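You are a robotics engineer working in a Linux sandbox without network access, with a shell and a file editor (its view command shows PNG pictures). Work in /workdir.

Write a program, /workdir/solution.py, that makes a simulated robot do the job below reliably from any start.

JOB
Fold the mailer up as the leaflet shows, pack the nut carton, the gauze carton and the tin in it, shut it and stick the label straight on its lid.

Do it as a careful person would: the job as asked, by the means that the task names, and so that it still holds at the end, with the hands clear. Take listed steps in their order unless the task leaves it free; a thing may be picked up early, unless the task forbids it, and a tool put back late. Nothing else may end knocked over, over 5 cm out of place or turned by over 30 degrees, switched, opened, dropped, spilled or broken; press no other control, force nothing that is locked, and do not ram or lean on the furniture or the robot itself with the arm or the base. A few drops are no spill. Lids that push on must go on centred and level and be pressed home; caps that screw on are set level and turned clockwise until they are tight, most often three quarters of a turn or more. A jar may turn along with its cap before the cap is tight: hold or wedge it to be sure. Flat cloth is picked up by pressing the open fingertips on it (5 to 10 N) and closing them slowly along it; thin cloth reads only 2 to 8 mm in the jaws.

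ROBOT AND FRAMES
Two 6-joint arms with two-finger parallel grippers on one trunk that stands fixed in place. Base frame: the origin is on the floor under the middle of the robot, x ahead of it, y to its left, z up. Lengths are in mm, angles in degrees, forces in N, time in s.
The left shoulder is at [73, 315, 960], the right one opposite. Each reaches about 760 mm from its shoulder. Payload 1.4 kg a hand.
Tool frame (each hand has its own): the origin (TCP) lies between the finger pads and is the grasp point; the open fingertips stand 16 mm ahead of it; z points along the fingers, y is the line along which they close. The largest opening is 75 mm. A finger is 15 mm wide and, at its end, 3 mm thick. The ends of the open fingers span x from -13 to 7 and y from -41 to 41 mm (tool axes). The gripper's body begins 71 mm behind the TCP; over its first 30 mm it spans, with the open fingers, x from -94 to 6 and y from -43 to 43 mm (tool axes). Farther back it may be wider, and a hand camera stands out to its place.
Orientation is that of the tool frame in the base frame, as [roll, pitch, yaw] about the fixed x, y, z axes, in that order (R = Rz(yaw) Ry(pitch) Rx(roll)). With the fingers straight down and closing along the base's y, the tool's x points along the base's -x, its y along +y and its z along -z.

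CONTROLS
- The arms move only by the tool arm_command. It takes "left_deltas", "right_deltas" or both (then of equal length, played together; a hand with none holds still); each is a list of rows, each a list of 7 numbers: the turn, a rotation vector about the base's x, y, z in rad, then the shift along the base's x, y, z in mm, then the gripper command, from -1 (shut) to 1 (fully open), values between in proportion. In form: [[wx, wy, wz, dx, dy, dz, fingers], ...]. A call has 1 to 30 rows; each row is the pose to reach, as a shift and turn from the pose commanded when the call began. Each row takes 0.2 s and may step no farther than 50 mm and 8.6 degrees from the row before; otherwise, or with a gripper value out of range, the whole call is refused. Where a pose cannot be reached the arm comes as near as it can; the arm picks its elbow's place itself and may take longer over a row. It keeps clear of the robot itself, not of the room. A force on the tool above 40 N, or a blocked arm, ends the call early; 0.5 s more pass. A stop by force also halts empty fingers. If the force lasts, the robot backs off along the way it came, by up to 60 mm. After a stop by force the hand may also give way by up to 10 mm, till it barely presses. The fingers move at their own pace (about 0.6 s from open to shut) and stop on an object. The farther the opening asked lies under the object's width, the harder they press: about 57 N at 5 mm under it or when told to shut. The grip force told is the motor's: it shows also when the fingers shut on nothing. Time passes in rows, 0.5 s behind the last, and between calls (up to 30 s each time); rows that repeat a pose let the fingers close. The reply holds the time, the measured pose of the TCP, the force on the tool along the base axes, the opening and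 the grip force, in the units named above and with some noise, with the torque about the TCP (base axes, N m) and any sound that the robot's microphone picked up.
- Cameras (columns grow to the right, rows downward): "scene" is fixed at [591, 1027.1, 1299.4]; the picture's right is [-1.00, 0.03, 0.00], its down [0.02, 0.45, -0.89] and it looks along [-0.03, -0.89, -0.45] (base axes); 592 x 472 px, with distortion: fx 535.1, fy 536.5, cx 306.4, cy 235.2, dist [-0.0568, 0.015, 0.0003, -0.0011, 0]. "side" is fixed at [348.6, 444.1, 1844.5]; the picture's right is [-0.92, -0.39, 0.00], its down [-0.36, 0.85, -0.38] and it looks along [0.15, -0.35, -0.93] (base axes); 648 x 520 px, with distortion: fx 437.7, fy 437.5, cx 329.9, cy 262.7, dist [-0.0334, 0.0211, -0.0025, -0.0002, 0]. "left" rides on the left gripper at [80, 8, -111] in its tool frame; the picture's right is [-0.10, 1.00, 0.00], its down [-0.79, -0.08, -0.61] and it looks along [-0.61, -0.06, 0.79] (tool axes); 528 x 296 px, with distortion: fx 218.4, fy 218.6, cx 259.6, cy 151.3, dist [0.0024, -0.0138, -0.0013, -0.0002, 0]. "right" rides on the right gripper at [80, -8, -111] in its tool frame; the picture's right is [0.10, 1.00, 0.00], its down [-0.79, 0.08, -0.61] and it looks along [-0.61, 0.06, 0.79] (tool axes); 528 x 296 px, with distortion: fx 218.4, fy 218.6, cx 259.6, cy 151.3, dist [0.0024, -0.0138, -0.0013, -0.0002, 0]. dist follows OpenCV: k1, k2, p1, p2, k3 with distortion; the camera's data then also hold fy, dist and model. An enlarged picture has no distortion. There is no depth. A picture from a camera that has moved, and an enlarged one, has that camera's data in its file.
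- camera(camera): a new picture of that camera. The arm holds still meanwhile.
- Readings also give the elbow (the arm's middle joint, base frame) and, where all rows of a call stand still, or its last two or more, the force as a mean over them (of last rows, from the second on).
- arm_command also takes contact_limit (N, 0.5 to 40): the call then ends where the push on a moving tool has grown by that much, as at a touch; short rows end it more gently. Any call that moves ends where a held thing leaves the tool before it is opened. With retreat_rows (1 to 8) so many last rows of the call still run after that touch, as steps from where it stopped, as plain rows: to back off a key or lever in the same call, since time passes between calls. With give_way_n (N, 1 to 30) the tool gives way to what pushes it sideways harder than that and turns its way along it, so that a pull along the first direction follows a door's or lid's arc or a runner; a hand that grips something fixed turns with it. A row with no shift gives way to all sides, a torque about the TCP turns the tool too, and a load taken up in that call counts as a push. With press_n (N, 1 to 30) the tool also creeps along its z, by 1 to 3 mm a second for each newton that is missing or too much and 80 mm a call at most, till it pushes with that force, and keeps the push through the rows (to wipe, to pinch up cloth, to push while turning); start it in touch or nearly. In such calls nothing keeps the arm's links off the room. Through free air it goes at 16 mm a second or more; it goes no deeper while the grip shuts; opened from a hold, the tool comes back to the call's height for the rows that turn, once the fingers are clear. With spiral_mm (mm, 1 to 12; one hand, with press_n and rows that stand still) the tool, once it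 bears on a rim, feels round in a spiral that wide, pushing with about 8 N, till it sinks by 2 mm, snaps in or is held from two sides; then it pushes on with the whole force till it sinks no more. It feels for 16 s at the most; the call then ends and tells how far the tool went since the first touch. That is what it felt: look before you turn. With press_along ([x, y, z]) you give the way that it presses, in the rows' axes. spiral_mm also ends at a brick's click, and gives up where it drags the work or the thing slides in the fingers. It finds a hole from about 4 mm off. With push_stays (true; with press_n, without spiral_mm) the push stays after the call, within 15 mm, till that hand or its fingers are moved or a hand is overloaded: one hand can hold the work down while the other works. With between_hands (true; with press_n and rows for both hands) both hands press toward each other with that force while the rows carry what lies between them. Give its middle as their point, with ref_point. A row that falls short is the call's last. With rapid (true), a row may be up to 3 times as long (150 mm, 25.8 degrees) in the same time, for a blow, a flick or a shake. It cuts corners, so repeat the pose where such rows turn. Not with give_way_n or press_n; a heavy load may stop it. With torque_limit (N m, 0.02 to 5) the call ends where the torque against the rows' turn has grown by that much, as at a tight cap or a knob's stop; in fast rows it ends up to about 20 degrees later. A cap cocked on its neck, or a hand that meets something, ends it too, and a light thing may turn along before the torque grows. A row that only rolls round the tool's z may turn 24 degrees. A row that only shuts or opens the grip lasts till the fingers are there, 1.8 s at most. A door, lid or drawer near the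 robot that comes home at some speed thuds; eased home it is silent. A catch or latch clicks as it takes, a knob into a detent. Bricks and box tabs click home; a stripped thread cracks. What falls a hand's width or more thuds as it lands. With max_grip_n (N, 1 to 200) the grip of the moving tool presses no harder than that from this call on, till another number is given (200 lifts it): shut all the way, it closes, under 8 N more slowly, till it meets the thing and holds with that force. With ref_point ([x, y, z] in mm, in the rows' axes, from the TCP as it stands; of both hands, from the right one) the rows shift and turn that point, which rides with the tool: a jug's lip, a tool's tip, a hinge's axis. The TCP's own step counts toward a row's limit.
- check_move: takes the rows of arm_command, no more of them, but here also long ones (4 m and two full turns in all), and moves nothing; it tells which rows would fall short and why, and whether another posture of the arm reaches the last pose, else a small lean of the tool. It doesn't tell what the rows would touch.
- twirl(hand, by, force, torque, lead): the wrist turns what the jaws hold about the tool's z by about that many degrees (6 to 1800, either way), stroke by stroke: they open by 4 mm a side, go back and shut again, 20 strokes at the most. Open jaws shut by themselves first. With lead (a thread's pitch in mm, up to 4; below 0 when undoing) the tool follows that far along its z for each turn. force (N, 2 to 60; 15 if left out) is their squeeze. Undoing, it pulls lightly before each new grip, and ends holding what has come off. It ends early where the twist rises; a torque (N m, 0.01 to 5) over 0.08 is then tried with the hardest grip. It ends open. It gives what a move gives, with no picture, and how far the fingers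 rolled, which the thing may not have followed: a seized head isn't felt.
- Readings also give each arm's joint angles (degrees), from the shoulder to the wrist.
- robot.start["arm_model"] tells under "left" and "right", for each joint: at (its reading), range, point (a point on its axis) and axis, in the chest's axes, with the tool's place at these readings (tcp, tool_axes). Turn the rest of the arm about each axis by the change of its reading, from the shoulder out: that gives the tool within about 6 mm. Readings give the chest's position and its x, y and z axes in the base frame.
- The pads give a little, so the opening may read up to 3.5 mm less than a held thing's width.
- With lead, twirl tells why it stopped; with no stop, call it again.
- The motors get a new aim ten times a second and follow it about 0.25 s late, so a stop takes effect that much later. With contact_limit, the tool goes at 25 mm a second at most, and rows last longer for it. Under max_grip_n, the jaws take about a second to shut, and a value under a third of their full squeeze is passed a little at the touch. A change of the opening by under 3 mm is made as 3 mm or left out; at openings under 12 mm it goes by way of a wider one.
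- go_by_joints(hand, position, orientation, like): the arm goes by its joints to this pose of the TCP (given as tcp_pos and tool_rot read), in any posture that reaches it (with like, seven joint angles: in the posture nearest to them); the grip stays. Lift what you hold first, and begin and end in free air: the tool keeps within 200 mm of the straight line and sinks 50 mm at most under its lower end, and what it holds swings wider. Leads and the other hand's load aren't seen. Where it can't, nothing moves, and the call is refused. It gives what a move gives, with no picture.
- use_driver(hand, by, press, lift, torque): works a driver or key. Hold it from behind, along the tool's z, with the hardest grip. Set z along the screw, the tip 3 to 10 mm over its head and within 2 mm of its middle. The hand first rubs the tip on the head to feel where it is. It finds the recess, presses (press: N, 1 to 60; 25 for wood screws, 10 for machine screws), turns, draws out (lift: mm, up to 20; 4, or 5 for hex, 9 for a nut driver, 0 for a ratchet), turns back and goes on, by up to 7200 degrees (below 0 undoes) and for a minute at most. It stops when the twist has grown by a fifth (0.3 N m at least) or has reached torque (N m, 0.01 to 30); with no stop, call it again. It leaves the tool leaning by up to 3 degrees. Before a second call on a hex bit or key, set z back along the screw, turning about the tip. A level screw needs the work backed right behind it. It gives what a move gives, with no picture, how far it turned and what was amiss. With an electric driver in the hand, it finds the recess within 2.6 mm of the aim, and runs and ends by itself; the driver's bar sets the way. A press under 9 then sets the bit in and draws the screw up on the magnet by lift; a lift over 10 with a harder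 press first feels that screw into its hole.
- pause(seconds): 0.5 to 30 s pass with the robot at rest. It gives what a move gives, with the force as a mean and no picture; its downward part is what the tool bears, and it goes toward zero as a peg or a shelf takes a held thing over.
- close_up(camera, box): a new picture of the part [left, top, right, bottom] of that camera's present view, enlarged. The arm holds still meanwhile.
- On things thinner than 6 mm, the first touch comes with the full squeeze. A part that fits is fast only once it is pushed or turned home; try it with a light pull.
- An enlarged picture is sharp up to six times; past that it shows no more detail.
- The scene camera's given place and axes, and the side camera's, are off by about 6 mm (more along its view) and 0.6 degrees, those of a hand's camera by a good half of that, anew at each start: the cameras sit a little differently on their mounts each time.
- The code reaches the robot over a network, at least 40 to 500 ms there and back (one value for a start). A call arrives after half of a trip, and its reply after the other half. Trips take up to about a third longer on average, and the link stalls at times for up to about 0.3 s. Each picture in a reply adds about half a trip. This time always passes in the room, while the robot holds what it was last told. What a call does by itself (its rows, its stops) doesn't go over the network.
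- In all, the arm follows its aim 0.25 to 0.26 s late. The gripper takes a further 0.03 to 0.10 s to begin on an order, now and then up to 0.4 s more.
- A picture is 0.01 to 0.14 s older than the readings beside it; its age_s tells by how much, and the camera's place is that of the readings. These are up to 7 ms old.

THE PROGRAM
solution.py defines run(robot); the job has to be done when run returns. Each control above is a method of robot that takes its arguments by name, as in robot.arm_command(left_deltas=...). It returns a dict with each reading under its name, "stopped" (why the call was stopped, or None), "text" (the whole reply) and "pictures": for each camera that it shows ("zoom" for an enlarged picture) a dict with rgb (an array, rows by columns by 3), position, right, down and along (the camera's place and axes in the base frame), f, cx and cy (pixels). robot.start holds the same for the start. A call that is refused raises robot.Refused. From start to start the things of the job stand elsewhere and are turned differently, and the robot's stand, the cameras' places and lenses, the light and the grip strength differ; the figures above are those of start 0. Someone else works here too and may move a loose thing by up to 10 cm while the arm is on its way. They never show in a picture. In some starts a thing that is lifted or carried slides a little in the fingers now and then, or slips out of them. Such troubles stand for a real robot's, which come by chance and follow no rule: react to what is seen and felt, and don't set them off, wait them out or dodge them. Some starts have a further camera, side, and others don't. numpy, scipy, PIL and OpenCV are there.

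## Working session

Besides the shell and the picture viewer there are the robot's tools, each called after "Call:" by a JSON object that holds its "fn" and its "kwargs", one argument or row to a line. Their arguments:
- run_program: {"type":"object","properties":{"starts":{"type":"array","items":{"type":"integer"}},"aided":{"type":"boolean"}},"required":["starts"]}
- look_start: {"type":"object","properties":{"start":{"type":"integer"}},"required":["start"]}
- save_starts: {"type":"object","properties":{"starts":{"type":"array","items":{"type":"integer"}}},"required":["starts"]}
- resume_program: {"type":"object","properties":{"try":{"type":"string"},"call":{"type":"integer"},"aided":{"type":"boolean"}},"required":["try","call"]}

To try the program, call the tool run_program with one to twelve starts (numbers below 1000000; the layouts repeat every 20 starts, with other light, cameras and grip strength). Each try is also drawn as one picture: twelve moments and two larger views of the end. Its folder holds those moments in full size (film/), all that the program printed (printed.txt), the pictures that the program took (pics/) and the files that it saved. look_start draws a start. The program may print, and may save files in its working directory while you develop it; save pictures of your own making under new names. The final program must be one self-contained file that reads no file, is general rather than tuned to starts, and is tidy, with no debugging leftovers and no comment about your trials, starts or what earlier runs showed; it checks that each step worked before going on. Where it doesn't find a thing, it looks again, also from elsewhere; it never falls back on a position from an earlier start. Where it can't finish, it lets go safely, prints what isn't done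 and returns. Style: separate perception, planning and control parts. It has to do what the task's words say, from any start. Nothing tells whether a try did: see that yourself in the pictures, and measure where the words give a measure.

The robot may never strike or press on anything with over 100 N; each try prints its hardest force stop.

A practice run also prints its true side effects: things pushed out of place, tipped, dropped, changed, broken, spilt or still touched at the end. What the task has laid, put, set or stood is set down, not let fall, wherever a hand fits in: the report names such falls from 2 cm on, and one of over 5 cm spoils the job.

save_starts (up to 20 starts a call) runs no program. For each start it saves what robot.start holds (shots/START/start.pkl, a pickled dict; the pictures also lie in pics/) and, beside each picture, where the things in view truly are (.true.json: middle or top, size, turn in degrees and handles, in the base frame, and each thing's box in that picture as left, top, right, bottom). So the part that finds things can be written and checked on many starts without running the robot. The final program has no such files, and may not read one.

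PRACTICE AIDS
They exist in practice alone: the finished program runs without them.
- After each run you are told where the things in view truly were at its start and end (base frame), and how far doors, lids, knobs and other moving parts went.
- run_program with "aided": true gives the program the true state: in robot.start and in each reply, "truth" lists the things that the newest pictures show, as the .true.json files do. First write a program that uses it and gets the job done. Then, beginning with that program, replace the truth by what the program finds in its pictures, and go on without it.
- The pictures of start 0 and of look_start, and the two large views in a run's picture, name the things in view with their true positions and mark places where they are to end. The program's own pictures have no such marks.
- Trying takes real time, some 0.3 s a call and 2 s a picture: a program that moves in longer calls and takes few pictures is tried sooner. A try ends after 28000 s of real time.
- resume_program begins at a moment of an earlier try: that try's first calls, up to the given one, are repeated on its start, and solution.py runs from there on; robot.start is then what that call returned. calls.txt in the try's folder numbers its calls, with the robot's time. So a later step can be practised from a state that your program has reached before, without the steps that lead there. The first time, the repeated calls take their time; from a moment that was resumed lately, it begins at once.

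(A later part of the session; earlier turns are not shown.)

```bash
cd /workdir && cat src/plan.py src/job.py
```

```text
BEAM_FRONT, BEAM_TOP = 166.0, 862.0
HAND_MARGINS = vec(*[0, 2, 5, 7] * 2, 8, 8, 10, 8, 8)
DRAG_PRESS, PRY_GAP, GRIP_DEPTH = 4.0, 66.0, 20.0
OTHER = {'left': 'right', 'right': 'left'}


class Failed(Exception):
    """A step could not be done."""


class Goal:
    """A true tool pose to pass through: the opening there, a force to push with, and the folds expected by then."""

    def __init__(self, pose, gap=None, push=(0, 0, 0), folds=None):
        self.pose, self.gap, self.push, self.folds = pose, gap, vec(*push), folds or {}


def thinned(points, cell):
    return points[np.unique(np.round(points / cell).astype(int), axis=0, return_index=True)[1]]


def filled(solid, cell):
    """Points spread through a convex solid."""
    size = np.linalg.norm(np.ptp(solid, axis=0))
    shares = np.linspace(0, 1, int(size / cell) + 2)[:, None, None, None]
    return thinned((solid[:, None] * shares + solid[None] * (1 - shares)).reshape(-1, 3), cell)


class Shape:
    """Convex solids that move together."""

    def __init__(self, solids, cell):
        planes = [np.unique(ConvexHull(s).equations.round(4), axis=0) for s in solids]
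        self.solids, self.planes = solids, np.vstack(planes)
        self.first = np.cumsum([0] + [len(p) for p in planes[:-1]])
        self.points = thinned(np.vstack([filled(s, cell) for s in solids]), cell)
        self.low, self.high = self.points.min(0) - 50, self.points.max(0) + 50

    def distances(self, pose, cloud):
        """From each solid to the nearest point of the cloud, 50 mm at most."""
        local = apply(inverse(pose), cloud)
        local = local[((local > self.low) & (local < self.high)).all(1)]
        if not len(local):
            return np.full(len(self.first), 50.0)
        heights = self.planes[:, :3] @ local.T + self.planes[:, 3:]
        return np.minimum([part.max(0).min() for part in np.split(heights, self.first[1:])], 50)


@lru_cache(None)
def hand_shape(hand, gap):
    return Shape(hand_solids(hand, gap), 12)


FINGER_POINTS = np.vstack([filled(solid, 1.5) for solid in hand_solids('left', 0)[0:5:4]])
ARM_SHAPES = [(link, Shape([solid], 25)) for link, solid in ARM_SOLIDS]


def _panel_points():
    grid = np.mgrid[-240:241:8, -128:297:8].reshape(2, -1).T
    points = {}
    for index, name in enumerate(PANELS):
        flat = np.vstack([grid[off_outline(name, grid) < 0], EDGE_POINT[EDGE_PANEL == index]])
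        points[name] = np.column_stack([flat, np.full(len(flat), CARD / 2)])
    return points


PANEL_POINTS = _panel_points()


def foremost(R, direction, gap=0.0):
    """The point of the fingertips (tool frame) that leads when the tool, turned by R, goes this way."""
    corners = np.array([(x, k * (gap / 2 + y), 16) for x in (-3, 6) for y in (0, 2) for k in (-1, 1)])
    weights = np.exp(2 * corners @ (R.T @ unit(direction)))
    return weights @ corners / weights.sum()


def placed(R, point, part=TIP):
    """The tool pose that brings this part of the tool to a point."""
    return frame(R, point - R @ part)


def fan(R, leans=(0,), swings=(0,), twists=(0,), weights=(1, 1, 1)):
    """Orientations round R, each with a cost: leant about its x, swung about the closing line, twisted about the
    fingers; and each of them also half a turn round."""
    out = []
    for angles in product(leans, swings, twists):
        turned = R @ rot((1, 0, 0), angles[0]) @ rot((0, 1, 0), angles[1]) @ rot(UP, angles[2])
        cost = np.dot(weights, np.square(angles)) / 900
        out += [(cost, turned), (cost, turned * (-1, -1, 1))]
    return out


def facing(z, y):
    """Tool orientation with the fingers along z, closing along y."""
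    return aim(z, np.cross(y, z))


def elbow_room(shape, frames, arms):
    return min(shape.distances(frames[6], arms).min() - 20,
               *(part.distances(frames[link], arms)[0] - 15 for link, part in ARM_SHAPES[1:]))


class Planner:
    """Finds hand orientations and ways that are in reach and clear of everything."""

    def __init__(self, world):
        self.world, self.things = world, {}
        self.random = np.random.default_rng(0)

    def mailer_cloud(self, folds=None):
        frames = self.world.panels(**(folds or {}))
        cloud = np.vstack([apply(frames[name], points) for name, points in PANEL_POINTS.items()])
        return cloud[cloud[:, 2] > TABLE + 4]

    def commanded(self, hand, q, push):
        """The joint angles that the robot is told, and checks for collisions with itself."""
        return q - self.world.x[self.world.at[hand]][:6] + (strain(hand, q, push) if push is not None and push.any() else 0)

    def arm_cloud(self, hand, pose, gap, push=None):
        points, q = hand_shape(hand, round(gap)).points, joints_for(hand, pose)
        if q is None:
            return apply(pose, points)
        parts = []
        for frames in link_frames(hand, q), link_frames(hand, self.commanded(hand, q, push)):
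            parts += [apply(frames[6], points)] + [apply(frames[link], shape.points) for link, shape in ARM_SHAPES]
        return thinned(np.vstack(parts), 12)

    def swept(self, hand, goals):
        return thinned(np.vstack([self.arm_cloud(hand, g.pose, g.gap, g.push) for g in goals]), 12)

    def room(self, folds=None):
        return np.vstack([self.mailer_cloud(folds), *self.things.values()])

    def joint_room(self, hand, q, push=None):
        """How many degrees the tightest joint has left while it pushes."""
        both = np.array([self.commanded(hand, q, None), self.commanded(hand, q, push)])
        return min((both - LIMITS[:, 0]).min(), (LIMITS[:, 1] - both).min(), both[:, 2].min() - 25) - 3

    def clearance(self, hand, q, gap, room, arms, tips=None):
        """What is left over the margins round the arm. Fingertips may touch unless they are given a margin."""
        frames, shape = link_frames(hand, q), hand_shape(hand, round(gap))
        heights = np.array([(solid @ frames[6][2, :3]).min() for solid in shape.solids]) + frames[6][2, 3] - TABLE - CARD
        left = np.minimum(shape.distances(frames[6], room), heights)
        if tips is None:
            left[[0, 4]] = 50
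        left = (left - np.maximum(HAND_MARGINS, tips or 0)).min()
        own = np.vstack([apply(frames[6], shape.points)] + [apply(frames[k], s.points) for k, s in ARM_SHAPES[1:]])
        left = min(left, np.maximum(own[:, 0] - BEAM_FRONT, own[:, 2] - BEAM_TOP).min() - 8)
        for link, part in ARM_SHAPES:
            left = min(left, part.distances(frames[link], room[::4] if link > 1 else own[:len(shape.points)])[0] - 15)
        return min(left, elbow_room(shape, frames, arms))

    def choose(self, hand, options, path, arms=np.zeros((0, 3)), least=0.0):
        """Of options (cost, *arguments), the one whose path(*arguments) is cheapest, counting want of room.
        Returns its cost and its goals."""
        rooms, best = {}, (np.inf, None)
        for cost, *arguments in sorted(options, key=lambda option: option[0]):
            if cost >= best[0]:
                break
            goals = path(*arguments)
            joints = [joints_for(hand, g.pose) for g in goals]
            if any(q is None or self.joint_room(hand, q) < 0 for q in joints):
                continue
            slack = min(self.joint_room(hand, q, g.push) for q, g in zip(joints, goals))
            cost += np.inf if slack < 0 else max(0, 1 - slack / 8) ** 2
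            tight = 0.0
            for q, goal in sorted(zip(joints, goals), key=lambda _: self.random.random()):
                if cost + tight >= best[0]:
                    break
                key = tuple(goal.folds.items())
                if key not in rooms:
                    rooms[key] = self.room(goal.folds)
                left = self.clearance(hand, q, goal.gap, rooms[key], arms)
                if goal.push.any():
                    told = link_frames(hand, self.commanded(hand, q, goal.push))
                    left = min(left, elbow_room(hand_shape(hand, round(goal.gap)), told, arms))
                tight = max(tight, np.inf if left < least else 2 * max(0, 1 - left / 8) ** 2)
            if cost + tight < best[0]:
                best = cost + tight, goals
        if best[1] is None:
            raise Failed(f'no clear pose for the {hand} hand')
        return best

    def route(self, hand, start, end, gap, arms):
        """Joint angles along a clear way between two poses."""
        room, a, b = self.room(), joints_for(hand, start), joints_for(hand, end)
        if a is None or b is None:
            raise Failed(f'the {hand} hand cannot get there')
        ends = [(q, min(0.0, self.clearance(hand, q, gap, room, arms, 14) - 1)) for q in (a, b)]

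        def steps(p, q):
            return np.linspace(p, q, int(np.abs((q - p) * (1, 1, 1, .6, .5, .3)).max() / 1.5) + 2)[1:]

        def clear(p, q):
            for s in self.random.permutation(steps(p, q)):
                allowed = min(0.0, *(short * (1 - np.abs(s - e).max() / 25) for e, short in ends))
                if self.clearance(hand, s, gap, room, arms, 14) < allowed:
                    return False
            return True

        def beside(pose, spread):
            shift = self.random.uniform(0, spread) * UP - self.random.uniform(0, spread) * pose[:3, 2]
            turn = rot_of(self.random.normal(0, spread / 500, 3))
            q = joints_for(hand, frame(turn @ pose[:3, :3], pose[:3, 3] + shift + self.random.normal(0, spread / 3, 3)))
            return q if q is not None and self.joint_room(hand, q) > 0 else None

        trees, way = ([[a]], [[b]]), [a, b] if clear(a, b) else None
        for attempt in range(400):
            if way:
                break
            mine, theirs = trees[attempt % 2], trees[1 - attempt % 2]
            branch = mine[self.random.integers(len(mine))]
            q = beside(link_frames(hand, branch[-1])[6], self.random.uniform(30, 130))
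            if q is not None and clear(branch[-1], q):
                mine.append(branch + [q])
                meet = min(theirs, key=lambda other: np.abs(other[-1] - q).sum())
                if clear(q, meet[-1]):
                    way = (mine[-1] + meet[::-1])[::-1 if attempt % 2 else 1]
        if not way:
            raise Failed(f'no clear way for the {hand} hand')
        for i in range(len(way) - 2, 0, -1):
            if clear(way[i - 1], way[i + 1]):
                del way[i]
        return [s for p, q in zip(way, way[1:]) for s in steps(p, q)[::-2][::-1]]


def viewing(hand, target, bearing, dip, distance):
    """The hand's camera looks at a point, from about this far, along about this bearing and dip."""
    def path(turn, steeper, farther, off):
        along = rot(UP, bearing + turn) @ rot((0, 1, 0), dip + steeper)[:, 0]
        right = unit(np.cross(UP, along))
        axes = rot(right, off - 16) @ np.column_stack([right, np.cross(along, right), along])
        return [Goal(frame(axes, target - along * (distance + farther)) @ inverse(MOUNTS[hand]), 0)]
    changes = product(range(-40, 41, 10), range(-18, 19, 6), (-50, 0, 50), (-6, 0, 6))
    return [(np.square(np.divide(c, (25, 15, 70, 15))).sum(), *c) for c in changes], path


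def dragging(hand, places, table_edge):
    """The shut fingertips bear on the flat blank, to the hand's side of its middle, and go with it through places."""
    spots = np.vstack([p[off_outline(name, p) < -18] for name, p in PANEL_POINTS.items()])
    tracks = np.array([apply(place, spots) for place in places])
    middle = tracks.mean((0, 1))
    wanted = (min(middle[0], 420), middle[1] + 100 * SIDE[hand], middle[2])
    track = tracks[:, np.argmin(np.linalg.norm(tracks - wanted, axis=2).mean(0) +
                                1000 * (tracks[..., 0].min(0) < table_edge + 35))] + CARD / 2 * UP
    ways = np.diff(track, axis=0)
    ways /= np.linalg.norm(ways, axis=1)[:, None] + 2

    def path(R):
        part = foremost(R, -UP)
        goals = [Goal(placed(R, track[0] + up * UP, part), 0) for up in (35, 6, -1)]
        goals += [Goal(placed(R, p, part), 0, DRAG_PRESS * (0.5 * way - UP)) for p, way in zip(track, [0 * UP, *ways])]
        return goals + [Goal(placed(R, track[-1] + 35 * UP, part), 0)]
    ahead = unit((track.mean(0) - BASE[hand]) * (1, 1, 0))
    return fan(aim(0.3 * ahead - UP, -ahead), (-10, 0, 10), range(-24, 25, 8), weights=(2, 2, 0)), path


def edge_track(world, creases, panel, edge, inward, angles):
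    """For each angle of these creases: the folds, where a point of the panel's edge is, and the way into the panel."""
    for angle in angles:
        folds = dict.fromkeys(creases, angle)
        F = world.panels(**folds)[panel]
        yield folds, apply(F, (*edge, 0)), F[:3, :3] @ unit((*inward, 0))


def rear_pad(R, ahead, gap, depth):
    """A point on the pad that faces ahead, this far from the finger's end."""
    return vec(foremost(R, -UP, gap)[0], np.sign(-R[:, 1] @ ahead) * gap / 2, TIP[2] - depth)


def prying(world, creases, panel, edge, inward, force, angle):
    """One finger's pad lies flush on the cut edge of a flat panel, carries it up by friction and sets it down again."""
    angles = angle * vec(0, .2, .5, .75, 1)
    arc = list(edge_track(world, creases, panel, edge, inward, angles))
    _, start, ahead = arc[0]

    def path(R):
        pad = rear_pad(R, ahead, PRY_GAP, 0.5)
        goals = [Goal(placed(R, start - back * ahead + up * UP, pad), PRY_GAP) for back, up in ((12, 45), (9, 10), (7, 0))]
        goals += [Goal(placed(rot(np.cross(UP, ahead), 0.6 * a) @ R, p, pad), PRY_GAP, force * way - 4 * UP * (a == 0), folds)
                  for a, (folds, p, way) in zip(angles, arc)]
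        return goals
    return fan(facing(0.1 * ahead - UP, ahead), swings=range(-32, 33, 8), weights=(0, 3, 0)), path


def taking(world, creases, panel, edge, inward, force, angle):
    """One finger reaches under a slightly raised edge and lifts it until the panel lies between the open fingers."""
    now = world.folds[creases[0]]
    shares = np.linspace(0, 1, 7)
    arc = list(edge_track(world, creases, panel, edge, inward, now + shares * (angle - now)))
    start, ahead = arc[0][1], unit(arc[0][2] * (1, 1, 0))
    face = np.cross(arc[-1][2], np.cross(UP, ahead))
    under = np.clip(start[2] - TABLE, 3, GRIP_DEPTH)

    def path(R):
        pad = rear_pad(R, ahead, PRY_GAP, under)
        goals = [Goal(placed(R, start - back * ahead + up * UP, pad), PRY_GAP) for back, up in ((20, 50), (12, 10), (9, 0))]
        end = facing(R[:, 2] - (R[:, 2] @ face) * face, np.sign(R[:, 1] @ face) * face)
        for s, (folds, p, way) in zip(shares, arc):
            pad[2] = TIP[2] - under - (GRIP_DEPTH - under) * max(0, 2 * s - 1)
            push = force * min(1, 2 - 2 * s) * unit(way + ahead)
            goals.append(Goal(placed(blend(frame(R), frame(end), s)[:3, :3], p, pad), PRY_GAP, push, folds))
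        return goals + [Goal(placed(end, p + CARD / 2 * face, pad * (1, 0, 1)), CARD, folds=folds)]
    return fan(facing(0.33 * ahead - UP, ahead), (-4, 0, 4), range(-32, 33, 8), weights=(9, 3, 0)), path


def carrying(world, pose, panel, states):
    """The poses of a tool that grips a panel while the mailer goes through these states, from the first on."""
    frames = [world.panels(**folds)[panel] for folds in states]
    return [F @ inverse(frames[0]) @ pose for F in frames]


def behind(F, panel, edge, inward, depth, R):
    """The tool pose in which the shut fingers, reaching this far past an edge, just touch the panel's outer face."""
    for share in (1, .75, .5, .3, .15, 0):
        pose = placed(R, apply(F, (*(edge + share * depth * unit(inward)), 0)), foremost(R, F[:3, 2]))
        local = apply(inverse(F) @ pose, FINGER_POINTS)
        sunk = local[off_outline(panel, local) <= 0, 2].max(initial=0)
        pose[:3, 3] -= sunk * F[:3, 2]
        if sunk < 12 and above_table(pose) is pose:
            break
    return above_table(pose)


def above_table(pose):
    short = TABLE + 2.5 - apply(pose, foremost(pose[:3, :3], -UP))[2]
    return frame(p=short * UP) @ pose if short > 0 else pose


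def sweeping(world, crease, panel, edge, inward, depth, angle, moment, turns):
    """The shut fingers push on a panel's outer face, take it round its crease and ease it back."""
    now = world.folds[crease]
    rest, axis = max(now, 0.6 * angle), crease_line(world.panels(), crease)[1]
    lever = (edge + depth * unit(inward) - PANELS[crease][1]) @ PANELS[crease][2]
    arc = [(a, min(1, (a - now) / 35)) for a in np.linspace(now, angle, int((angle - now) / 15) + 2)]
    arc += [(a, 0) for a in np.linspace(angle, rest, 4)[1:]]
    arc = [(a, share * moment / lever, world.panels(**{crease: a})[panel]) for a, share in arc]

    def aside(goal, F, room):
        away = unit(-F[:3, 2] - 2 * max(F[2, 2], 0) * F[:3, :2] @ unit(inward))
        near = above_table(frame(p=room * away) @ goal.pose)
        return [Goal(pose, 0, folds=goal.folds) for pose in (near, frame(p=8 * away - (depth + 25) * near[:3, 2]) @ near)]

    def path(R, follow):
        goals = [Goal(behind(F, panel, edge, inward, depth, rot(axis, follow * (a - now)) @ R), 0, force * F[:3, 2],
                      {crease: a}) for a, force, F in arc]
        return aside(goals[0], arc[0][2], 10)[::-1] + goals + aside(goals[-1], arc[-1][2], 10 + lever / 8)
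    return [(cost + abs(follow), R, follow) for cost, R in turns for follow in (-.15, 0, .25)], path


def holding(world, hand, spots, force, states):
    """The shut fingertips press a flat panel on the table, at one of these spots (cost, x, y), while the mailer goes
    through these states."""
    inward = world.ground[:3, 0] * SIDE[hand]
    turns = fan(facing(0.3 * inward - UP, world.ground[:3, 1]), range(-45, 46, 15), range(-36, 37, 12), (-45, 0, 45, 90),
                (.5, .5, .01))

    def path(R, spot):
        p, part = apply(world.ground, (*spot, CARD)), foremost(R, -UP)
        goals = [Goal(placed(R, p - 30 * R[:, 2], part), 0), Goal(placed(R, p + 6 * UP, part), 0),
                 Goal(placed(R, p - UP, part), 0)]
        return goals + [Goal(placed(R, p, part), 0, -force * UP, folds) for folds in states]
    return [(cost + more + max(0, R[:, 0] @ inward), R, spot) for cost, R in turns for more, *spot in spots], path


BREAKING, BENDING = 2.6, 0.85


def crease_length(crease):
    _, point, out, outline, _ = PANELS[crease]
    o = np.array(outline) - point
    return np.ptp(o[np.abs(o @ out) < 0.01] @ (out[1], -out[0]))


class Job:
    def __init__(self, rig):
        self.rig, self.world = rig, rig.world
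        self.planner = Planner(self.world)

    def other_arm(self, hand):
        other = OTHER[hand]
        return self.planner.arm_cloud(other, self.rig.tool(other), self.rig.gap[other], self.rig.push[other])

    def travel(self, hand, goal):
        rig = self.rig
        rig.regain(hand)
        way = self.planner.route(hand, rig.goal[hand], goal.pose, max(goal.gap, rig.gap[hand]), self.other_arm(hand))
        if not rig.move({hand: [Goal(link_frames(hand, q)[6], goal.gap) for q in way]}, speed=45, turn=8):
            raise Failed(f'the {hand} hand was stopped on its way')

    def lookout(self, hand):
        target = self.world.ground[:3, 3] + (10, 0, 70)
        return self.planner.choose(hand, *viewing(hand, target, -60 * SIDE[hand], 40, 400))[1][0]

    def park(self, hand):
        self.travel(hand, Goal(link_frames(hand, (0, 8, 100, 45, 90, 0))[6], 0))

    def look(self):
        for hand in HANDS:
            self.travel(hand, self.lookout(hand))
        self.see([self.rig.picture(hand) for hand in HANDS])

    def see(self, views):
        return self.world.observe(views)

    def drag(self, places):
        rig = self.rig
        paths = {hand: self.planner.choose(hand, *dragging(hand, places, self.table_edge))[1] for hand in HANDS}
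        for hand in HANDS:
            self.travel(hand, paths[hand][0])
        rig.move({hand: path[1:4] for hand, path in paths.items()}, speed=5)
        rig.say('down')
        rig.move({hand: path[4:-1] for hand, path in paths.items()}, speed=10)
        rig.say('dragged')
        rig.move({hand: [Goal(rig.tool(hand)), path[-1]] for hand, path in paths.items()}, speed=10)
        self.world.may_have_slid(10, 5, places[-1])

    def pair(self, hand, options, path, spots, force):
        """Plan a stroke, and a hold for the other hand that keeps clear of it."""
        other, planner = OTHER[hand], self.planner
        away = self.world.ground[:3, 0] * SIDE[other] - UP
        spot = apply(self.world.ground, (*spots[0][1:], CARD))
        kept_free, plans = planner.arm_cloud(other, placed(aim(away, -UP), spot), 0), []
        for extent in (40, 90, 1000):
            try:
                cost, work = planner.choose(hand, options, path, kept_free[np.linalg.norm(kept_free - spot, axis=1) < extent])
                more, hold = planner.choose(other, *holding(self.world, other, spots, force, [g.folds for g in work[::2]]),
                                            planner.swept(hand, work))
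            except Failed:
                continue
            plans.append((cost + more, work, hold[:4]))
            if more < 1.5:
                break
        if not plans:
            raise Failed('no room for both hands')
        return min(plans, key=lambda plan: plan[0])[1:]

    def hold(self, hand, hold):
        self.travel(hand, hold[0])
        self.rig.move({hand: hold[1:]}, speed=5)

    def let_go(self, hand, hold):
        self.rig.move({hand: hold[-2::-1]}, speed=10)

    def pry(self, hand, creases, panel, edge, inward, force, angle, spots):
        rig, other = self.rig, OTHER[hand]
        work, hold = self.pair(hand, *prying(self.world, creases, panel, edge, inward, force, angle), spots, 20)
        self.hold(other, hold)
        self.travel(hand, work[0])
        for _ in range(4):
            rig.move({hand: work[1:2]}, speed=10)
            rig.move({hand: work[2:4]}, speed=2)
            rig.move({hand: work[4:]}, speed=3)
            rig.wait(8)
            self.trace('pry', hand)
            if not rig.met_nothing(hand):
                rig.move({hand: [work[5], Goal(frame(p=-2.5 * work[5].push) @ work[5].pose), work[0]]}, speed=8)
                break
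            rig.move({hand: [Goal(frame(p=30 * UP) @ rig.goal[hand]), work[0]]}, speed=12)
        self.let_go(other, hold)

    def take(self, hand, creases, panel, edge, inward, force, angle, spots):
        rig, other = self.rig, OTHER[hand]
        work, hold = self.pair(hand, *taking(self.world, creases, panel, edge, inward, force, angle), spots, 20)
        self.hold(other, hold)
        self.travel(hand, work[0])
        rig.move({hand: work[1:2]}, speed=10)
        for stage in work[2:4], work[4:6], work[6:8], work[8:-1]:
            rig.move({hand: stage}, speed=4)
            self.trace('take', hand)
        rig.move({hand: [work[-1], Goal(work[-1].pose, 0)]}, speed=4, dwell=3, max_grip_n=40)
        self.trace(f'grip {rig.opening(hand)}', hand)
        for crease in creases:
            self.world.expect(crease, angle)
        return hold

    def sweep(self, hand, crease, panel, edge, inward, depth, angle, options, spots):
        rig, other = self.rig, OTHER[hand]
        options, path = sweeping(self.world, crease, panel, edge, inward, depth, angle, BENDING * crease_length(crease), options)
        work, hold = self.pair(hand, options, path, spots, 16)
        top = max(range(len(work)), key=lambda i: work[i].folds.get(crease, -90))
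        self.hold(other, hold)
        self.travel(hand, work[0])
        for i in range(1, top + 1, 3):
            rig.move({hand: work[i:min(i + 3, top + 1)]}, speed=6)
            self.trace('sweep', hand)
        rig.wait(10)
        rig.move({hand: work[top + 1:]}, speed=10)
        self.let_go(other, hold)
        self.world.expect(crease, 0.585 * angle, 10)
```

View /workdir/runs/037_start1/mont0.jpg

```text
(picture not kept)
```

```bash
cd /workdir && cat src/dev.py
cat > /tmp/s.py <<'E'
def setup(robot):
    w,r=restore(robot,CK);j=DevJob(r);j.table_edge=245
    j.planner.things['feeder']=apply(flat_frame(522,-309,-72),filled(_block(-60,60,-85,60,0,76),12));return w,r,j
E
cp /tmp/e.py /workdir/exp_start.py
cat /tmp/s.py - > /tmp/e.py <<'E'
@guarded
def run(robot):
    w,r,j=setup(robot);G=w.ground[:3,:3]
    j.sweep('left','back','wingL',(-110,209.5),(.335,-.942),14,150,fan(facing(G@(.1,-.3,-1),G@(.335,-.942,0)),range(-24,25,8),range(-60,61,10),(-20,0,20),(2,.3,.3)),[(0,130,0),(.3,150,0),(.3,195,0)])
    j.look();r.snap();r.checkpoint('back')
    G=w.ground[:3,:3]
    j.sweep('left','front','front',(-25,-123.9),(0,1),14,150,fan(facing(G@(0,.5,-1),G[:,1]),range(-16,17,8),range(-40,41,10),(-45,0,45,90),(2,.3,.1)),[(0,150,0),(.3,190,0)])
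    j.look();r.snap();r.checkpoint('front')
E
./mk.sh 037 started < /tmp/e.py && ./fk.sh
```

```text
# ---- development helpers (not in the final program)
import pickle, base64, zlib, time
np.set_printoptions(suppress=True, precision=1, linewidth=200)
SHORT={'front wall':'front','back wall':'back','lid':'lid','tuck flap':'tuck'}
for _s,_t in (('left','L'),('right','R')):
    for _a,_b in (('front ear','front_ear'),('back ear','back_ear'),('outer wall','outer'),('wall top','top'),('inner wall','inner'),('lid wing','wing')): SHORT[_s+' '+_a]=_b+_t
def abbr(n): return n.replace('front_ear','fe').replace('back_ear','be').replace('outer','o').replace('inner','i').replace('wing','w').replace('top','t').replace('front','F').replace('back','B')
class DevRig(Rig):
    known={};shots=[];truth={};fresh={};log=[];ncall=0
    def after_call(s):
        for l in s.reply['text'].split('\n'):
            if l and not l.startswith(('left_','right_','time','chest')) and 'allow a turn' not in l: print('   !',l.replace('approached as far as the arm can','')[:130]);DevRig.ncall+=1;assert s.ncall<6,'too many warnings'
        s.note(s.reply)
        with open('log.pkl','ab') as f: pickle.dump({h:(s.joints(h),joints_for(h,s.aimed[h]),s.heading[h],s.force(h),s.reply[h+'_torque'],s.push[h]) for h in HANDS if h not in s.adrift},f)
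    def note(s,r):
        DevRig.fresh={}
        for t in r.get('truth',[]):
            s.truth[t['name']]=t
            if 'now' in t: DevRig.fresh[SHORT[t['name'][7:]]]=DevRig.known[SHORT[t['name'][7:]]]=t['now']
    def say(s,tag,hands=HANDS):
        Mi=inverse(s.world.ground);t=f"{tag:8s}"
        for h in hands:
            part=foremost(s.goal[h][:3,:3],-UP,s.gap[h]);p=apply(Mi@s.tool(h),part);c=apply(Mi@s.goal[h],part)
            t+=f" {h[0]}{p} e{c-p} F{(Mi[:3,:3]@s.force(h)).round()}"
        m=s.truth.get('mailer')
        if m: t+=f" M{apply(Mi,m['centre']).round()} {wrap(m['yaw']-s.world.x[5]):.0f} {m['tilt']} "+' '.join(f'{abbr(n)}={a:.0f}' for n,a in s.fresh.items() if abs(a)>1.5)
        print(' '.join(t.split()).replace('[ ','['))
    def keep(s,v,overlay=False,tag=''):
        im=v.rgb.copy()
        if overlay:
            _,px,_,_,seen=s.world.edges_in(v,s.world.panels())
            for p in px[seen]: cv2.circle(im,(int(round(p[0])),int(round(p[1]))),1,(255,0,0),-1)
        k=min(400/im.shape[1],300/im.shape[0]);im=cv2.resize(im,None,fx=k,fy=k,interpolation=cv2.INTER_AREA)
        o=np.zeros((300,400,3),np.uint8);o[:im.shape[0],:im.shape[1]]=im[:300,:400];cv2.putText(o,f'{len(s.shots)} {tag}',(3,14),0,.5,(255,255,0));s.shots.append(o)
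        ims=s.shots[(len(s.shots)-1)//16*16:];ims=ims+[o*0]*(-len(ims)%4)
        cv2.imwrite(f'mont{(len(s.shots)-1)//16}.jpg',np.vstack([np.hstack(ims[i:i+4]) for i in range(0,len(ims),4)])[...,::-1])
    def snap(s,cam='scene',at=(0,0,60),w=200,tag=''):
        if cam in HANDS: v=s.picture(cam)
        else:
            c=apply(s.world.ground,at);R=s.cameras[cam].pose[:3,:3]
            v=s.picture(cam,[c+w*(R[:,0]+.75*R[:,1])*k for k in (-1,1)])
        s.keep(v,tag=tag);s.record([v],tag);return v
    def record(s,views,tag):
        d=dict(tag=tag,x=s.world.x.copy(),cov=s.world.cov.astype(float),fresh=dict(s.fresh),mailer=s.truth.get('mailer'),mounts=MOUNTS,
          views=[dict(camera=v.camera,post={h:(p.q,p.heading,p.gap) for h,p in v.postures.items()},pic=dict(rgb=cv2.imencode('.png',v.rgb)[1],right=v.given[:3,0],down=v.given[:3,1],along=v.given[:3,2],position=v.given[:3,3],f=v.f[0],fy=v.f[1],cx=v.centre[0],cy=v.centre[1],dist=v.dist)) for v in views])
        with open('views.pkl','ab') as f: pickle.dump(d,f)
    def checkpoint(s,name,extra=None):
        s.reply=s.robot.pause(seconds=0.5);s.note(s.reply)
        d={k:getattr(s,k) for k in s.__dict__ if k not in ('robot','world','reply','cameras')}
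        cams={n:dict(rgb=v.rgb.shape,right=v.given[:3,0],down=v.given[:3,1],along=v.given[:3,2],position=v.given[:3,3],f=v.f[0],fy=v.f[1],cx=v.centre[0],cy=v.centre[1],dist=v.dist) for n,v in s.cameras.items()}
        pickle.dump(dict(rig=d,world=s.world.__dict__,cams=cams,mounts=MOUNTS,extra=extra),open(f'ck_{name}_{s.reply["time_s"]}.pkl','wb'))
def restore(robot,blob):
    d=pickle.loads(zlib.decompress(base64.b64decode(blob)))
    w=World();w.__dict__.update(d['world']);MOUNTS.update(d['mounts'])
    r=DevRig.__new__(DevRig);r.__dict__.update(d['rig']);r.robot=robot;r.world=w;r.reply=robot.start;r.note(robot.start)
    r.cameras={n:View(dict(c,rgb=np.zeros(c['rgb'],np.uint8)),n,r.postures()) for n,c in d['cams'].items()}
    r.extra=d['extra'];r.__dict__.setdefault('adrift',set())
    return w,r
def at(w,p,R,tip=TIP): return w.ground@frame(R,np.asarray(p,float)-R@tip)
class DevJob(Job):
    off=vec(4,0)
    def trace(s,tag,hand): s.rig.say(tag,[hand])
    def pair(s,hand,*a):
        t=time.time();work,hold=Job.pair(s,hand,*a);G=inverse(s.world.ground)
        A,B=G@work[2].pose,G@hold[-1].pose
        print(f'plan {time.time()-t:.0f}s work z',A[:3,2],'x',A[:3,0],'hold',apply(B,TIP).round(),'z',B[:3,2],'x',B[:3,0]);return work,hold
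    def see(s,views):
        r,w=s.rig,s.world;m=r.truth['mailer'];stale=''.join(' ?'+abbr(k) for k in CREASES if k not in r.fresh)
        DevRig.fresh=got={k:r.known.get(k,w.folds[k]) for k in CREASES}
        r.record(views,'look');r.say('look'+stale,[])
        d=54.1*(1-np.cos(np.radians(m['tilt'])))*rot(UP,m['yaw'])[:2,1]
        w.x[[0,1,5]]=*(m['centre'][:2]+s.off-d),m['yaw'];w.may_have_slid(1,1)
        for k,v in dict(got,tilt=m['tilt']).items(): w.expect(k,v,1)
        w.observe(views);print('   saw',w.x[[0,1,5]],' '.join(f'{abbr(n)}={a:.0f}' for n,a in w.folds.items() if abs(a)>1.5))
        r.keep(views[0],True)
_choose=Planner.choose
def _why(s,hand,options,path,arms=np.zeros((0,3)),**k):
    try: return _choose(s,hand,options,path,arms,**k)
    except Failed:
        rows=[];E=np.zeros((0,3));rooms={}
        for o in [options[i] for i in s.random.permutation(len(options))[:400]]:
            row=[]
            for g in path(*o[1:]):
                q=joints_for(hand,g.pose);key=str(g.folds)
                if key not in rooms: rooms[key]=s.room(g.folds)
                row.append([-99,0,0,0] if q is None else [s.joint_room(hand,q,g.push),s.clearance(hand,q,g.gap,E,E),s.clearance(hand,q,g.gap,rooms[key],E),s.clearance(hand,q,g.gap,E,arms)])
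            row=np.array(row);rows.append((np.minimum(row.min(0),0)[[0,2,3]].sum(),row,path(*o[1:])))
        for sc,row,gs in sorted(rows,key=lambda r:-r[0])[:3]:
            g=gs[row[:,0].argmin()];A=inverse(s.world.ground)@g.pose
            print('  why',hand,'z',A[:3,2],'x',A[:3,0],'[joint,self,room,arms]',row.min(0).round(),'at',row.argmin(0),'of',len(row),'q',joints_for(hand,g.pose))
        raise
Planner.choose=_why

def guarded(f):
    def g(robot):
        import traceback
        try: f(robot)
        except Exception as e: print('EXC',repr(e),[(t.name,t.lineno) for t in traceback.extract_tb(e.__traceback__)][1:])
    return g
def load(f):
    o=[];f=open(f,'rb')
    while 1:
        try:o.append(pickle.load(f))
        except EOFError: return o
def reload(d):
    MOUNTS.update(d['mounts']);w=World();w.x,w.cov=d['x'].copy(),d['cov'].copy()
    vs=[View(dict(v['pic'],rgb=cv2.imdecode(v['pic']['rgb'],1)),v['camera'],{h:Posture(h,*p) for h,p in v['post'].items()}) for v in d['views']]
    for v in vs: v.pose=w.camera_pose(v);v.mask=w.robot_mask(v)
    return w,vs
def sheet(ims,name='/tmp/m.jpg',cols=3,size=(528,296)):
    ims=[cv2.resize(i,size,interpolation=cv2.INTER_AREA) for i in ims];ims+=[ims[0]*0]*(-len(ims)%cols)
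    cv2.imwrite(name,np.vstack([np.hstack(ims[i:i+cols]) for i in range(0,len(ims),cols)])[...,::-1])
resume 037_start1 call ['126', '287.9'] 287.9
  why left z [ 0.6  0.2 -0.8] x [ 0.8 -0.1  0.6] [joint,self,room,arms] [ 6. 25. -0. 25.] at [0 1 6 1] of 17 q [ 3.2 75.9 34.  57.  52.2 93.2]
  why left z [ 0.6  0.2 -0.8] x [-0.8  0.1 -0.6] [joint,self,room,arms] [ 4. 30. -1. 30.] at [0 0 2 0] of 17 q [ 10.8  72.7  32.2  56.5  54.3 -77.7]
  why left z [ 0.4  0.3 -0.9] x [ 0.9 -0.1  0.4] [joint,self,room,arms] [ 7. 30. -2. 30.] at [11  0  2  0] of 17 q [ 16.8  11.2 142.8   4.3  68.3 104.2]
  why left z [ 0.6  0.2 -0.8] x [ 0.8 -0.1  0.6] [joint,self,room,arms] [ 6. 25. -0. 25.] at [0 1 6 1] of 17 q [ 3.2 75.9 34.  57.  52.2 93.2]
  why left z [ 0.6  0.2 -0.8] x [ 0.8 -0.1  0.6] [joint,self,room,arms] [ 6. 25. -1. 25.] at [0 1 7 1] of 17 q [ 3.2 75.9 34.  57.  52.2 93.2]
  why left z [ 0.6  0.2 -0.8] x [-0.8  0.1 -0.6] [joint,self,room,arms] [ 4. 30. -1. 30.] at [0 0 2 0] of 17 q [ 10.8  72.7  32.2  56.5  54.3 -77.7]
  why left z [ 0.6  0.2 -0.8] x [ 0.8 -0.1  0.6] [joint,self,room,arms] [ 6. 25. -0. 25.] at [0 1 6 1] of 17 q [ 3.2 75.9 34.  57.  52.2 93.2]
  why left z [ 0.7  0.2 -0.6] x [-0.6 -0.2 -0.8] [joint,self,room,arms] [16. 24. -2. 24.] at [0 1 2 1] of 17 q [  7.3  68.2  43.7  45.3  44.6 -57.4]
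  why left z [ 0.7  0.5 -0.4] x [ 0.7 -0.5  0.6] [joint,self,room,arms] [10. -1. -2. -1.] at [11  1  7  1] of 17 q [  7.4  37.5 161.2 -72.7  45.8 101.4]
EXC Failed('no room for both hands') [('run', 1426), ('sweep', 1293), ('pair', 1369), ('pair', 1248)]
calls 0 sim 0 cpu 33.52934908866882
```

```bash
cd /workdir && python3 - <<'E'
import re
s=open('src/plan.py').read()
a=s.index("    def choose(self");b=s.index("    def route(self")
s=s[:a]+'''    def rate(self, hand, goals, arms, rooms, limit=np.inf):
        """What these goals cost for want of room; infinite if they are out of reach, collide or cost over the limit."""
        joints = [joints_for(hand, g.pose) for g in goals]
        if any(q is None or self.joint_room(hand, q) < 0 for q in joints):
            return np.inf
        slack = min(self.joint_room(hand, q, g.push) for q, g in zip(joints, goals))
        cost, tight = np.inf if slack < 0 else max(0, 1 - slack / 8) ** 2, 0.0
        for q, goal in sorted(zip(joints, goals), key=lambda _: self.random.random()):
            if cost + tight >= limit:
                return np.inf
            key = tuple(goal.folds.items())
            if key not in rooms:
                rooms[key] = self.room(goal.folds)
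            left = self.clearance(hand, q, goal.gap, rooms[key], arms)
            if goal.push.any():
                told = link_frames(hand, self.commanded(hand, q, goal.push))
                left = min(left, elbow_room(hand_shape(hand, round(goal.gap)), told, arms))
            tight = max(tight, np.inf if left < 0 else 2 * max(0, 1 - left / 8) ** 2)
        return cost + tight

    def choose(self, hand, options, path, arms=np.zeros((0, 3))):
        """Of options (cost, *arguments), the one whose path(*arguments) is cheapest, counting want of room. Returns its
        cost and its goals. A list of paths is gone through in turn, the options being orientations."""
        if isinstance(path, list):
            return self.chain(hand, options, path, arms)
        rooms, best = {}, (np.inf, None)
        for cost, *arguments in sorted(options, key=lambda option: option[0]):
            if cost >= best[0]:
                break
            goals = path(*arguments)
            cost += self.rate(hand, goals, arms, rooms, best[0] - cost)
            if cost < best[0]:
                best = cost, goals
        if best[1] is None:
            raise Failed(f'no clear pose for the {hand} hand')
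        return best

    def chain(self, hand, turns, stages, arms):
        """Best-first search for an orientation at each stage that differs little from the one before."""
        flat, order = np.array([R.ravel() for _, R in turns]), count()
        todo = sorted((cost, next(order), 0, i, [], False) for i, (cost, _) in enumerate(turns))
        rooms, rated, passed = {}, set(), 0
        while todo and passed < 1500:
            cost, _, stage, i, goals, known = heappop(todo)
            if known and stage == len(stages) - 1:
                return cost / len(stages) + 1, goals
            if known:
                passed += 1
                angles = np.degrees(np.arccos(np.clip((flat @ flat[i] - 1) / 2, -1, 1)))
                for k in np.flatnonzero(angles < 19):
                    heappush(todo, (cost + turns[k][0] + (angles[k] / 25) ** 2 - 1, next(order), stage + 1, k, goals, False))
            elif (stage, i) not in rated:
                rated.add((stage, i))
                more = stages[stage](turns[i][1])
                cost += self.rate(hand, more, arms, rooms)
                if cost < np.inf:
                    heappush(todo, (cost, next(order), stage, i, goals + more, True))
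        raise Failed(f'no clear stroke for the {hand} hand')

'''+s[b:]
a=s.index("    def path(R, follow):");b=s.index("def holding(")
s=s[:a]+'''    def stage(i, R):
        a, force, F = arc[i]
        goal = Goal(behind(F, panel, edge, inward, depth, R), 0, force * F[:3, 2], {crease: a})
        return (aside(goal, F, 10)[::-1] if i == 0 else []) + [goal] + (aside(goal, F, 10 + lever / 8) if i == len(arc) - 1 else [])
    return turns, [partial(stage, i) for i in range(len(arc))]


'''+s[b:]
open('src/plan.py','w').write(s)
s=open('src/geo.py').read()
s=s.replace("from functools import lru_cache\nfrom itertools import product","from functools import lru_cache, partial\nfrom heapq import heappop, heappush\nfrom itertools import count, product")
open('src/geo.py','w').write(s)
s=open('src/ctl.py').read()
s=s.replace('count','parts');open('src/ctl.py','w').write(s)
s=open('src/dev.py').read()
s=s.replace("""        rows=[];E=np""","""        if isinstance(path,list):
            for i,st in enumerate(path):
                try: _why(s,hand,options,st,arms)
                except Failed: print('  stage',i);break
            raise
        rows=[];E=np""").replace("[:3]:\n            g=gs","[:2]:\n            g=gs")
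s=s.replace("""        A,B=G@work[2].pose,G@hold[-1].pose
        print(f'plan {time.time()-t:.0f}s work z',A[:3,2],'x',A[:3,0],""","""        A,B,C=G@work[2].pose,G@hold[-1].pose,G@work[-6].pose
        print(f'plan {time.time()-t:.0f}s work z',A[:3,2],'x',A[:3,0],'->',C[:3,2],C[:3,0],""")
open('src/dev.py','w').write(s)
E
grep -n "count" src/world.py | head -3
cat /tmp/s.py - > /tmp/e.py <<'E'
@guarded
def run(robot):
    w,r,j=setup(robot);G=w.ground[:3,:3]
    j.sweep('left','back','wingL',(-137.7,185),(1,0),22,150,fan(facing(G@(1,.3,-.7),G[:,1]),range(-36,37,12),range(-36,37,12),range(-84,85,14),(.3,.3,.03)),[(0,150,0),(.3,195,0)])
    j.look();r.snap();r.checkpoint('back')
    G=w.ground[:3,:3]
    j.sweep('left','front','front',(-25,-123.9),(0,1),14,150,fan(facing(G@(0,.5,-1),G[:,1]),range(-24,37,12),range(-36,37,12),range(-84,85,14),(1,.3,.1)),[(0,150,0),(.3,190,0)])
    j.look();r.snap();r.checkpoint('front')
E
./mk.sh 037 started < /tmp/e.py && ./fk.sh
```

```text
258:            counts = np.zeros((len(PANELS), 2), int)
275:                np.add.at(counts, EDGE_PANEL[seen], np.column_stack([found & (np.abs(offset) < 2 * noise), found | True]))
289:        return dict(zip(PANELS, counts))
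resume 037_start1 call ['126', '287.9'] 287.9
plan 1s work z [ 0.8  0.2 -0.6] x [-0.6  0.2 -0.8] -> [ 0.7  0.2 -0.7] [-0.6  0.8 -0.3] hold [195.   4.   4.] z [-0.1  0.3 -1. ] x [-0.1 -1.  -0.2]
plan 0s work z [-0.   0.3 -1. ] x [-1. -0.  0.] -> [-0.   0.4 -0.9] [-1. -0.  0.] hold [186.   0.   5.] z [-0.5  0.  -0.9] x [ 0.9  0.  -0.5]
calls 22 sim 101.0 cpu 2.131657361984253
```

Call:
{"fn": "resume_program", "kwargs": {
  "try": "037_start1",
  "call": 126,
  "aided": true
}}

```text
start 1: the program ran to its end; ended at 395 s after 32 calls; force stops 0; side effects: none; picture: runs/038_start1/film.png
truly, at the start (base frame, mm): mailer middle [404.0, -60.0, 741.0], turned -97.0 degrees; nut carton middle [609.0, 330.0, 758.0], turned 74.0 degrees; mailer inside top [408.0, -60.0, 743.0], turned -97.0 degrees; gauze carton middle [537.0, 351.0, 758.0], turned 74.0 degrees; tin middle [462.0, 372.0, 758.0], turned 74.0 degrees; label middle [484.0, -322.0, 815.0], turned -72.0 degrees; mailer right inner wall middle [379.0, -259.0, 741.0], turned to 0.0 degrees (shut 90.0, open 0.0); mailer right wall top middle [384.0, -222.0, 741.0], turned to 0.0 degrees (shut 90.0, open 0.0); label feeder middle [522.0, -309.0, 777.0], turned -72.0 degrees; mailer right outer wall middle [388.0, -183.0, 741.0], turned to -0.0 degrees (shut 90.0, open 0.0); mailer right front ear middle [303.0, -157.0, 741.0], turned to -0.0 degrees (shut 90.0, open 0.0); mailer right back ear middle [478.0, -179.0, 741.0], turned to 0.0 degrees (shut 90.0, open 0.0); order parts board middle [537.0, 351.0, 745.0], turned 74.0 degrees; mailer right lid wing middle [567.0, -184.0, 741.0], turned to 0.0 degrees (shut 90.0, open 0.0); mailer front wall middle [315.0, -49.0, 741.0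], turned to 0.0 degrees (shut 90.0, open 0.0)
truly, at the end (base frame, mm): mailer middle [458.0, -24.0, 742.0], turned -117.0 degrees; nut carton middle [609.0, 330.0, 758.0], turned 74.0 degrees; mailer inside top [461.0, -26.0, 743.0], turned -117.0 degrees; gauze carton middle [537.0, 351.0, 758.0], turned 74.0 degrees; tin middle [462.0, 372.0, 758.0], turned 74.0 degrees; label middle [484.0, -322.0, 815.0], turned -72.0 degrees; mailer right front ear middle [335.0, -83.0, 761.0], turned to 0.0 degrees (shut 90.0, open 0.0); mailer right inner wall middle [365.0, -202.0, 742.0], turned to 0.0 degrees (shut 90.0, open 0.0); mailer right wall top middle [383.0, -168.0, 742.0], turned to 0.2 degrees (shut 90.0, open 0.0); mailer right outer wall middle [401.0, -134.0, 741.0], turned to -0.0 degrees (shut 90.0, open 0.0); mailer left front ear middle [435.0, 111.0, 761.0], turned to 0.0 degrees (shut 90.0, open 0.0); mailer front wall middle [384.0, 14.0, 761.0], turned to 34.0 degrees (shut 90.0, open 0.0); mailer right back ear middle [483.0, -160.0, 756.0], turned to 0.5 degrees (shut 90.0, open 0.0); mailer right lid wing middle [557.0, -192.0, 794.0], turned to 0.8 degrees (shut 90.0, open 0.0); label feeder middle [522.0, -309.0, 777.0], turned -72.0 degrees; mailer left outer wall middle [515.0, 86.0, 742.0], turned to 0.0 degrees (shut 90.0, open 0.0)
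truly, parts that move: mailer right inner wall turns from 90 (shut) to 0 (open) degrees: 0 at the start, 0 to 0 on the way, 0 at the end; mailer right wall top turns from 90 (shut) to 0 (open) degrees: 0 at the start, 0 to 0.2 on the way, 0.2 at the end; mailer right outer wall turns from 90 (shut) to 0 (open) degrees: -0 at the start, -0 to 2.7 on the way, -0 at the end; mailer right front ear turns from 90 (shut) to 0 (open) degrees: -0 at the start, -0 to -0 on the way, 0 at the end; mailer right back ear turns from 90 (shut) to 0 (open) degrees: 0 at the start, 0 to 0.5 on the way, 0.5 at the end; mailer right lid wing turns from 90 (shut) to 0 (open) degrees: 0 at the start, 0 to 0.8 on the way, 0.8 at the end; mailer front wall turns from 90 (shut) to 0 (open) degrees: 0 at the start, 0 to 61 on the way, 34 at the end; mailer left front ear turns from 90 (shut) to 0 (open) degrees: 0 at the start, 0 to 0 on the way, 0 at the end
plan 1s work z [ 0.8  0.2 -0.6] x [-0.6  0.2 -0.8] -> [ 0.7  0.2 -0.7] [-0.6  0.8 -0.3] hold [195.   4.   4.] z [-0.1  0.3 -1. ] x [-0.1 -1.  -0.2]
sweep l[-144.4 166.9 63.6] e[1.3 -0.5 1.8] F[-1. 6. -1.] M[-1. -5. 2.] 1 0
sweep l[-138.6 87.2 118.9] e[-1.3 6.2 2.2] F[-1. 4. 0.] M[-1. -5. 2.] 1 0
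sweep l[-142.4 -6.4 102.5] e[1.7 10.4 17. ] F[-1. 1. 2.] M[-1. -5. 2.] 1 0
sweep l[-121.9 -58.3 59.4] e[1.5 7.3 8.2] F[2. -3. 1.] M[-1. -5. 2.] 1 0 F=32
look ?B ?lid ?tuck ?beL ?wL ?wR M[-1. -5. 2.] 1 0 F=32 B=26
   saw [399.   -4.9 -94.8] F=31 B=26 tuck=-2
plan 0s work z [-0.   0.3 -1. ] x [-1. -0.  0.] -> [-0.   0.4 -0.9] [-1. -0.  0.] hold [147.   2.   4.] z [-0.3 -0.  -1. ] x [ 0.7 -0.7 -0.2]
sweep l[-26.7 -106.4 34.8] e[1.7 4.5 0.2] F[1. -0. -2.] M[-2. -3. 2.] -0 0 F=40 B=26
sweep l[-35. -60.5 54.9] e[10. 2.5 1.6] F[-4. -5. 1.] M[1. 21. 4.] -8 2 oR=2 F=60 B=26
sweep l[-34.7 -23.7 42.7] e[9.7 5.9 -1.2] F[-5. -6. 6.] M[9. 50. 1.] -18 0 F=61 B=25
sweep l[-36.9 -17.8 38.9] e[11.9 9.9 -8.5] F[-6. -11. 12.] M[15. 59. 1.] -22 0 F=56 B=25
look ?B ?lid ?tuck ?beL ?tL ?iL ?wL M[14. 60. 2.] -22 0 F=34 B=25
   saw [ 461.9  -24.5 -117.4] F=32 B=25 wL=2
```

```bash
cd /workdir && python3 - <<'E'
s=open('src/plan.py').read()
a=s.index("def behind(");b=s.index("def above_table(")
s=s[:a]+'''def behind(F, panel, edge, inward, depth, R):
    """The tool pose in which the shut fingers, reaching this far past an edge, just touch the panel's outer face; None
    if they stand too steeply to it."""
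    along = F[:3, :3].T @ R[:, 2]
    slant = np.arctan2(-along[2], along[:2] @ unit(inward)) if along[2] < 0 else 0
    for share in (1, .75, .5) if slant < np.radians(58) else ():
        pose = placed(R, apply(F, (*(edge + share * depth * np.cos(slant) * unit(inward)), 0)), foremost(R, F[:3, 2]))
        local = apply(inverse(F) @ pose, FINGER_POINTS)
        pose[:3, 3] -= local[off_outline(panel, local) <= 0, 2].max(initial=0) * F[:3, 2]
        if above_table(pose) is pose:
            return pose


'''+s[b:]
s=s.replace("""{crease: a})
        return (aside""","""{crease: a})
        if goal.pose is None:
            return []
        return (aside""")
s=s.replace("if any(q is None or self.joint_room(hand, q) < 0 for q in joints):\n            return","if not goals or any(q is None or self.joint_room(hand, q) < 0 for q in joints):\n            return")
open('src/plan.py','w').write(s)
s=open('src/job.py').read()
s=s.replace("spots, 16)","spots, 20)");open('src/job.py','w').write(s)
E
cat /tmp/s.py - > /tmp/e.py <<'E'
@guarded
def run(robot):
    w,r,j=setup(robot);G=w.ground[:3,:3]
    j.sweep('left','back','tuck',(-71.9,248),(1,0),28,153,fan(facing(G@(1,.3,-.7),G[:,1]),range(-36,37,12),range(-36,37,12),range(-84,85,14),(.3,.3,.03)),[(0,150,0),(.3,195,0)])
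    j.look();r.snap();r.checkpoint('back')
    G=w.ground[:3,:3]
    j.sweep('left','front','front',(-25,-123.9),(0,1),16,152,fan(facing(G@(0,.5,-1),G[:,1]),range(-24,37,12),range(-36,37,12),range(-84,85,14),(1,.3,.1)),[(0,40,18),(.3,60,18),(.6,78,18)])
    j.look();r.snap();r.checkpoint('front')
E
./mk.sh 037 started < /tmp/e.py && ./fk.sh
```

```text
resume 037_start1 call ['126', '287.9'] 287.9
EXC ValueError('zero-size array to reduction operation minimum which has no identity') [('run', 1463), ('sweep', 1325), ('pair', 1401), ('pair', 1271), ('_why', 1419), ('_why', 1429), ('_amin', 47)]
calls 0 sim 0 cpu 0.8658161163330078
```

```bash
cd /workdir && sed -i 's/^            row=np.array(row);rows/            if not row: continue\n            row=np.array(row);rows/' src/dev.py && ./mk.sh 037 started < /tmp/e.py && ./fk.sh | cut -c1-200
```

```text
resume 037_start1 call ['126', '287.9'] 287.9
  why left z [ 0.9  0.4 -0.1] x [ 0.4 -0.9 -0.1] [joint,self,room,arms] [15. 11. -3. 11.] at [1 1 2 1] of 3 q [  8.4  88.7  43.  -24.9  28.5  66.5]
  why left z [ 0.8  0.4 -0.3] x [ 0.4 -0.9 -0.2] [joint,self,room,arms] [18. 23. -4. 23.] at [1 1 2 1] of 3 q [ 9.3 81.4 45.7 -2.9 36.5 52. ]
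  stage 0
  why left z [ 0.6  0.4 -0.7] x [ 0.7 -0.7  0.2] [joint,self,room,arms] [11. 30. -4. 30.] at [1 0 2 0] of 3 q [11.5 78.  39.1 26.7 56.8 67.4]
  why left z [ 0.6  0.4 -0.7] x [ 0.8 -0.5  0.3] [joint,self,room,arms] [19. 21. -4. 21.] at [1 1 1 1] of 3 q [11.2 75.3 46.5 22.2 56.7 81.2]
  stage 0
  why left z [ 0.6  0.4 -0.7] x [ 0.8 -0.5  0.3] [joint,self,room,arms] [19. 21. -4. 21.] at [1 1 1 1] of 3 q [11.2 75.3 46.5 22.2 56.7 81.2]
  why left z [ 0.7  0.4 -0.5] x [ 0.1 -0.8 -0.5] [joint,self,room,arms] [18. 23. -4. 23.] at [1 1 2 1] of 3 q [12.3 75.3 46.4 12.6 47.7 19.7]
  stage 0
EXC Failed('no room for both hands') [('run', 1464), ('sweep', 1325), ('pair', 1401), ('pair', 1280)]
calls 0 sim 0 cpu 4.655041933059692
```

```bash
cd /workdir && sed -i 's/(-71.9,248),(1,0),28/(-71.9,255),(1,0),16/' /tmp/e.py && ./mk.sh 037 started < /tmp/e.py && ./fk.sh | cut -c1-200 | tail -5
```

```text
resume 037_start1 call ['126', '287.9'] 287.9
  why right z [-0.6  0.5 -0.6] x [-0.1 -0.9 -0.5] [joint,self,room,arms] [ 30.   9. -13.   9.] at [0 2 1 2] of 12 q [ 16.4  29.5 142.1 -37.   65.7  29.3]
  why right z [-0.4  0.5 -0.8] x [-0.1 -0.9 -0.5] [joint,self,room,arms] [ 36.  14. -13.  -2.] at [0 2 3 0] of 12 q [ 26.2  25.8 136.2 -22.7  82.6  34.9]
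  why right z [-0.8 -0.  -0.6] x [ 0. -1. -0.] [joint,self,room,arms] [ 34.   4. -16.   4.] at [0 2 1 2] of 12 q [  9.4  46.3 109.3   6.6  39.5  22.4]
EXC Failed('no room for both hands') [('run', 1467), ('sweep', 1325), ('pair', 1401), ('pair', 1280)]
calls 12 sim 67.10000000000001 cpu 40.68653440475464
```

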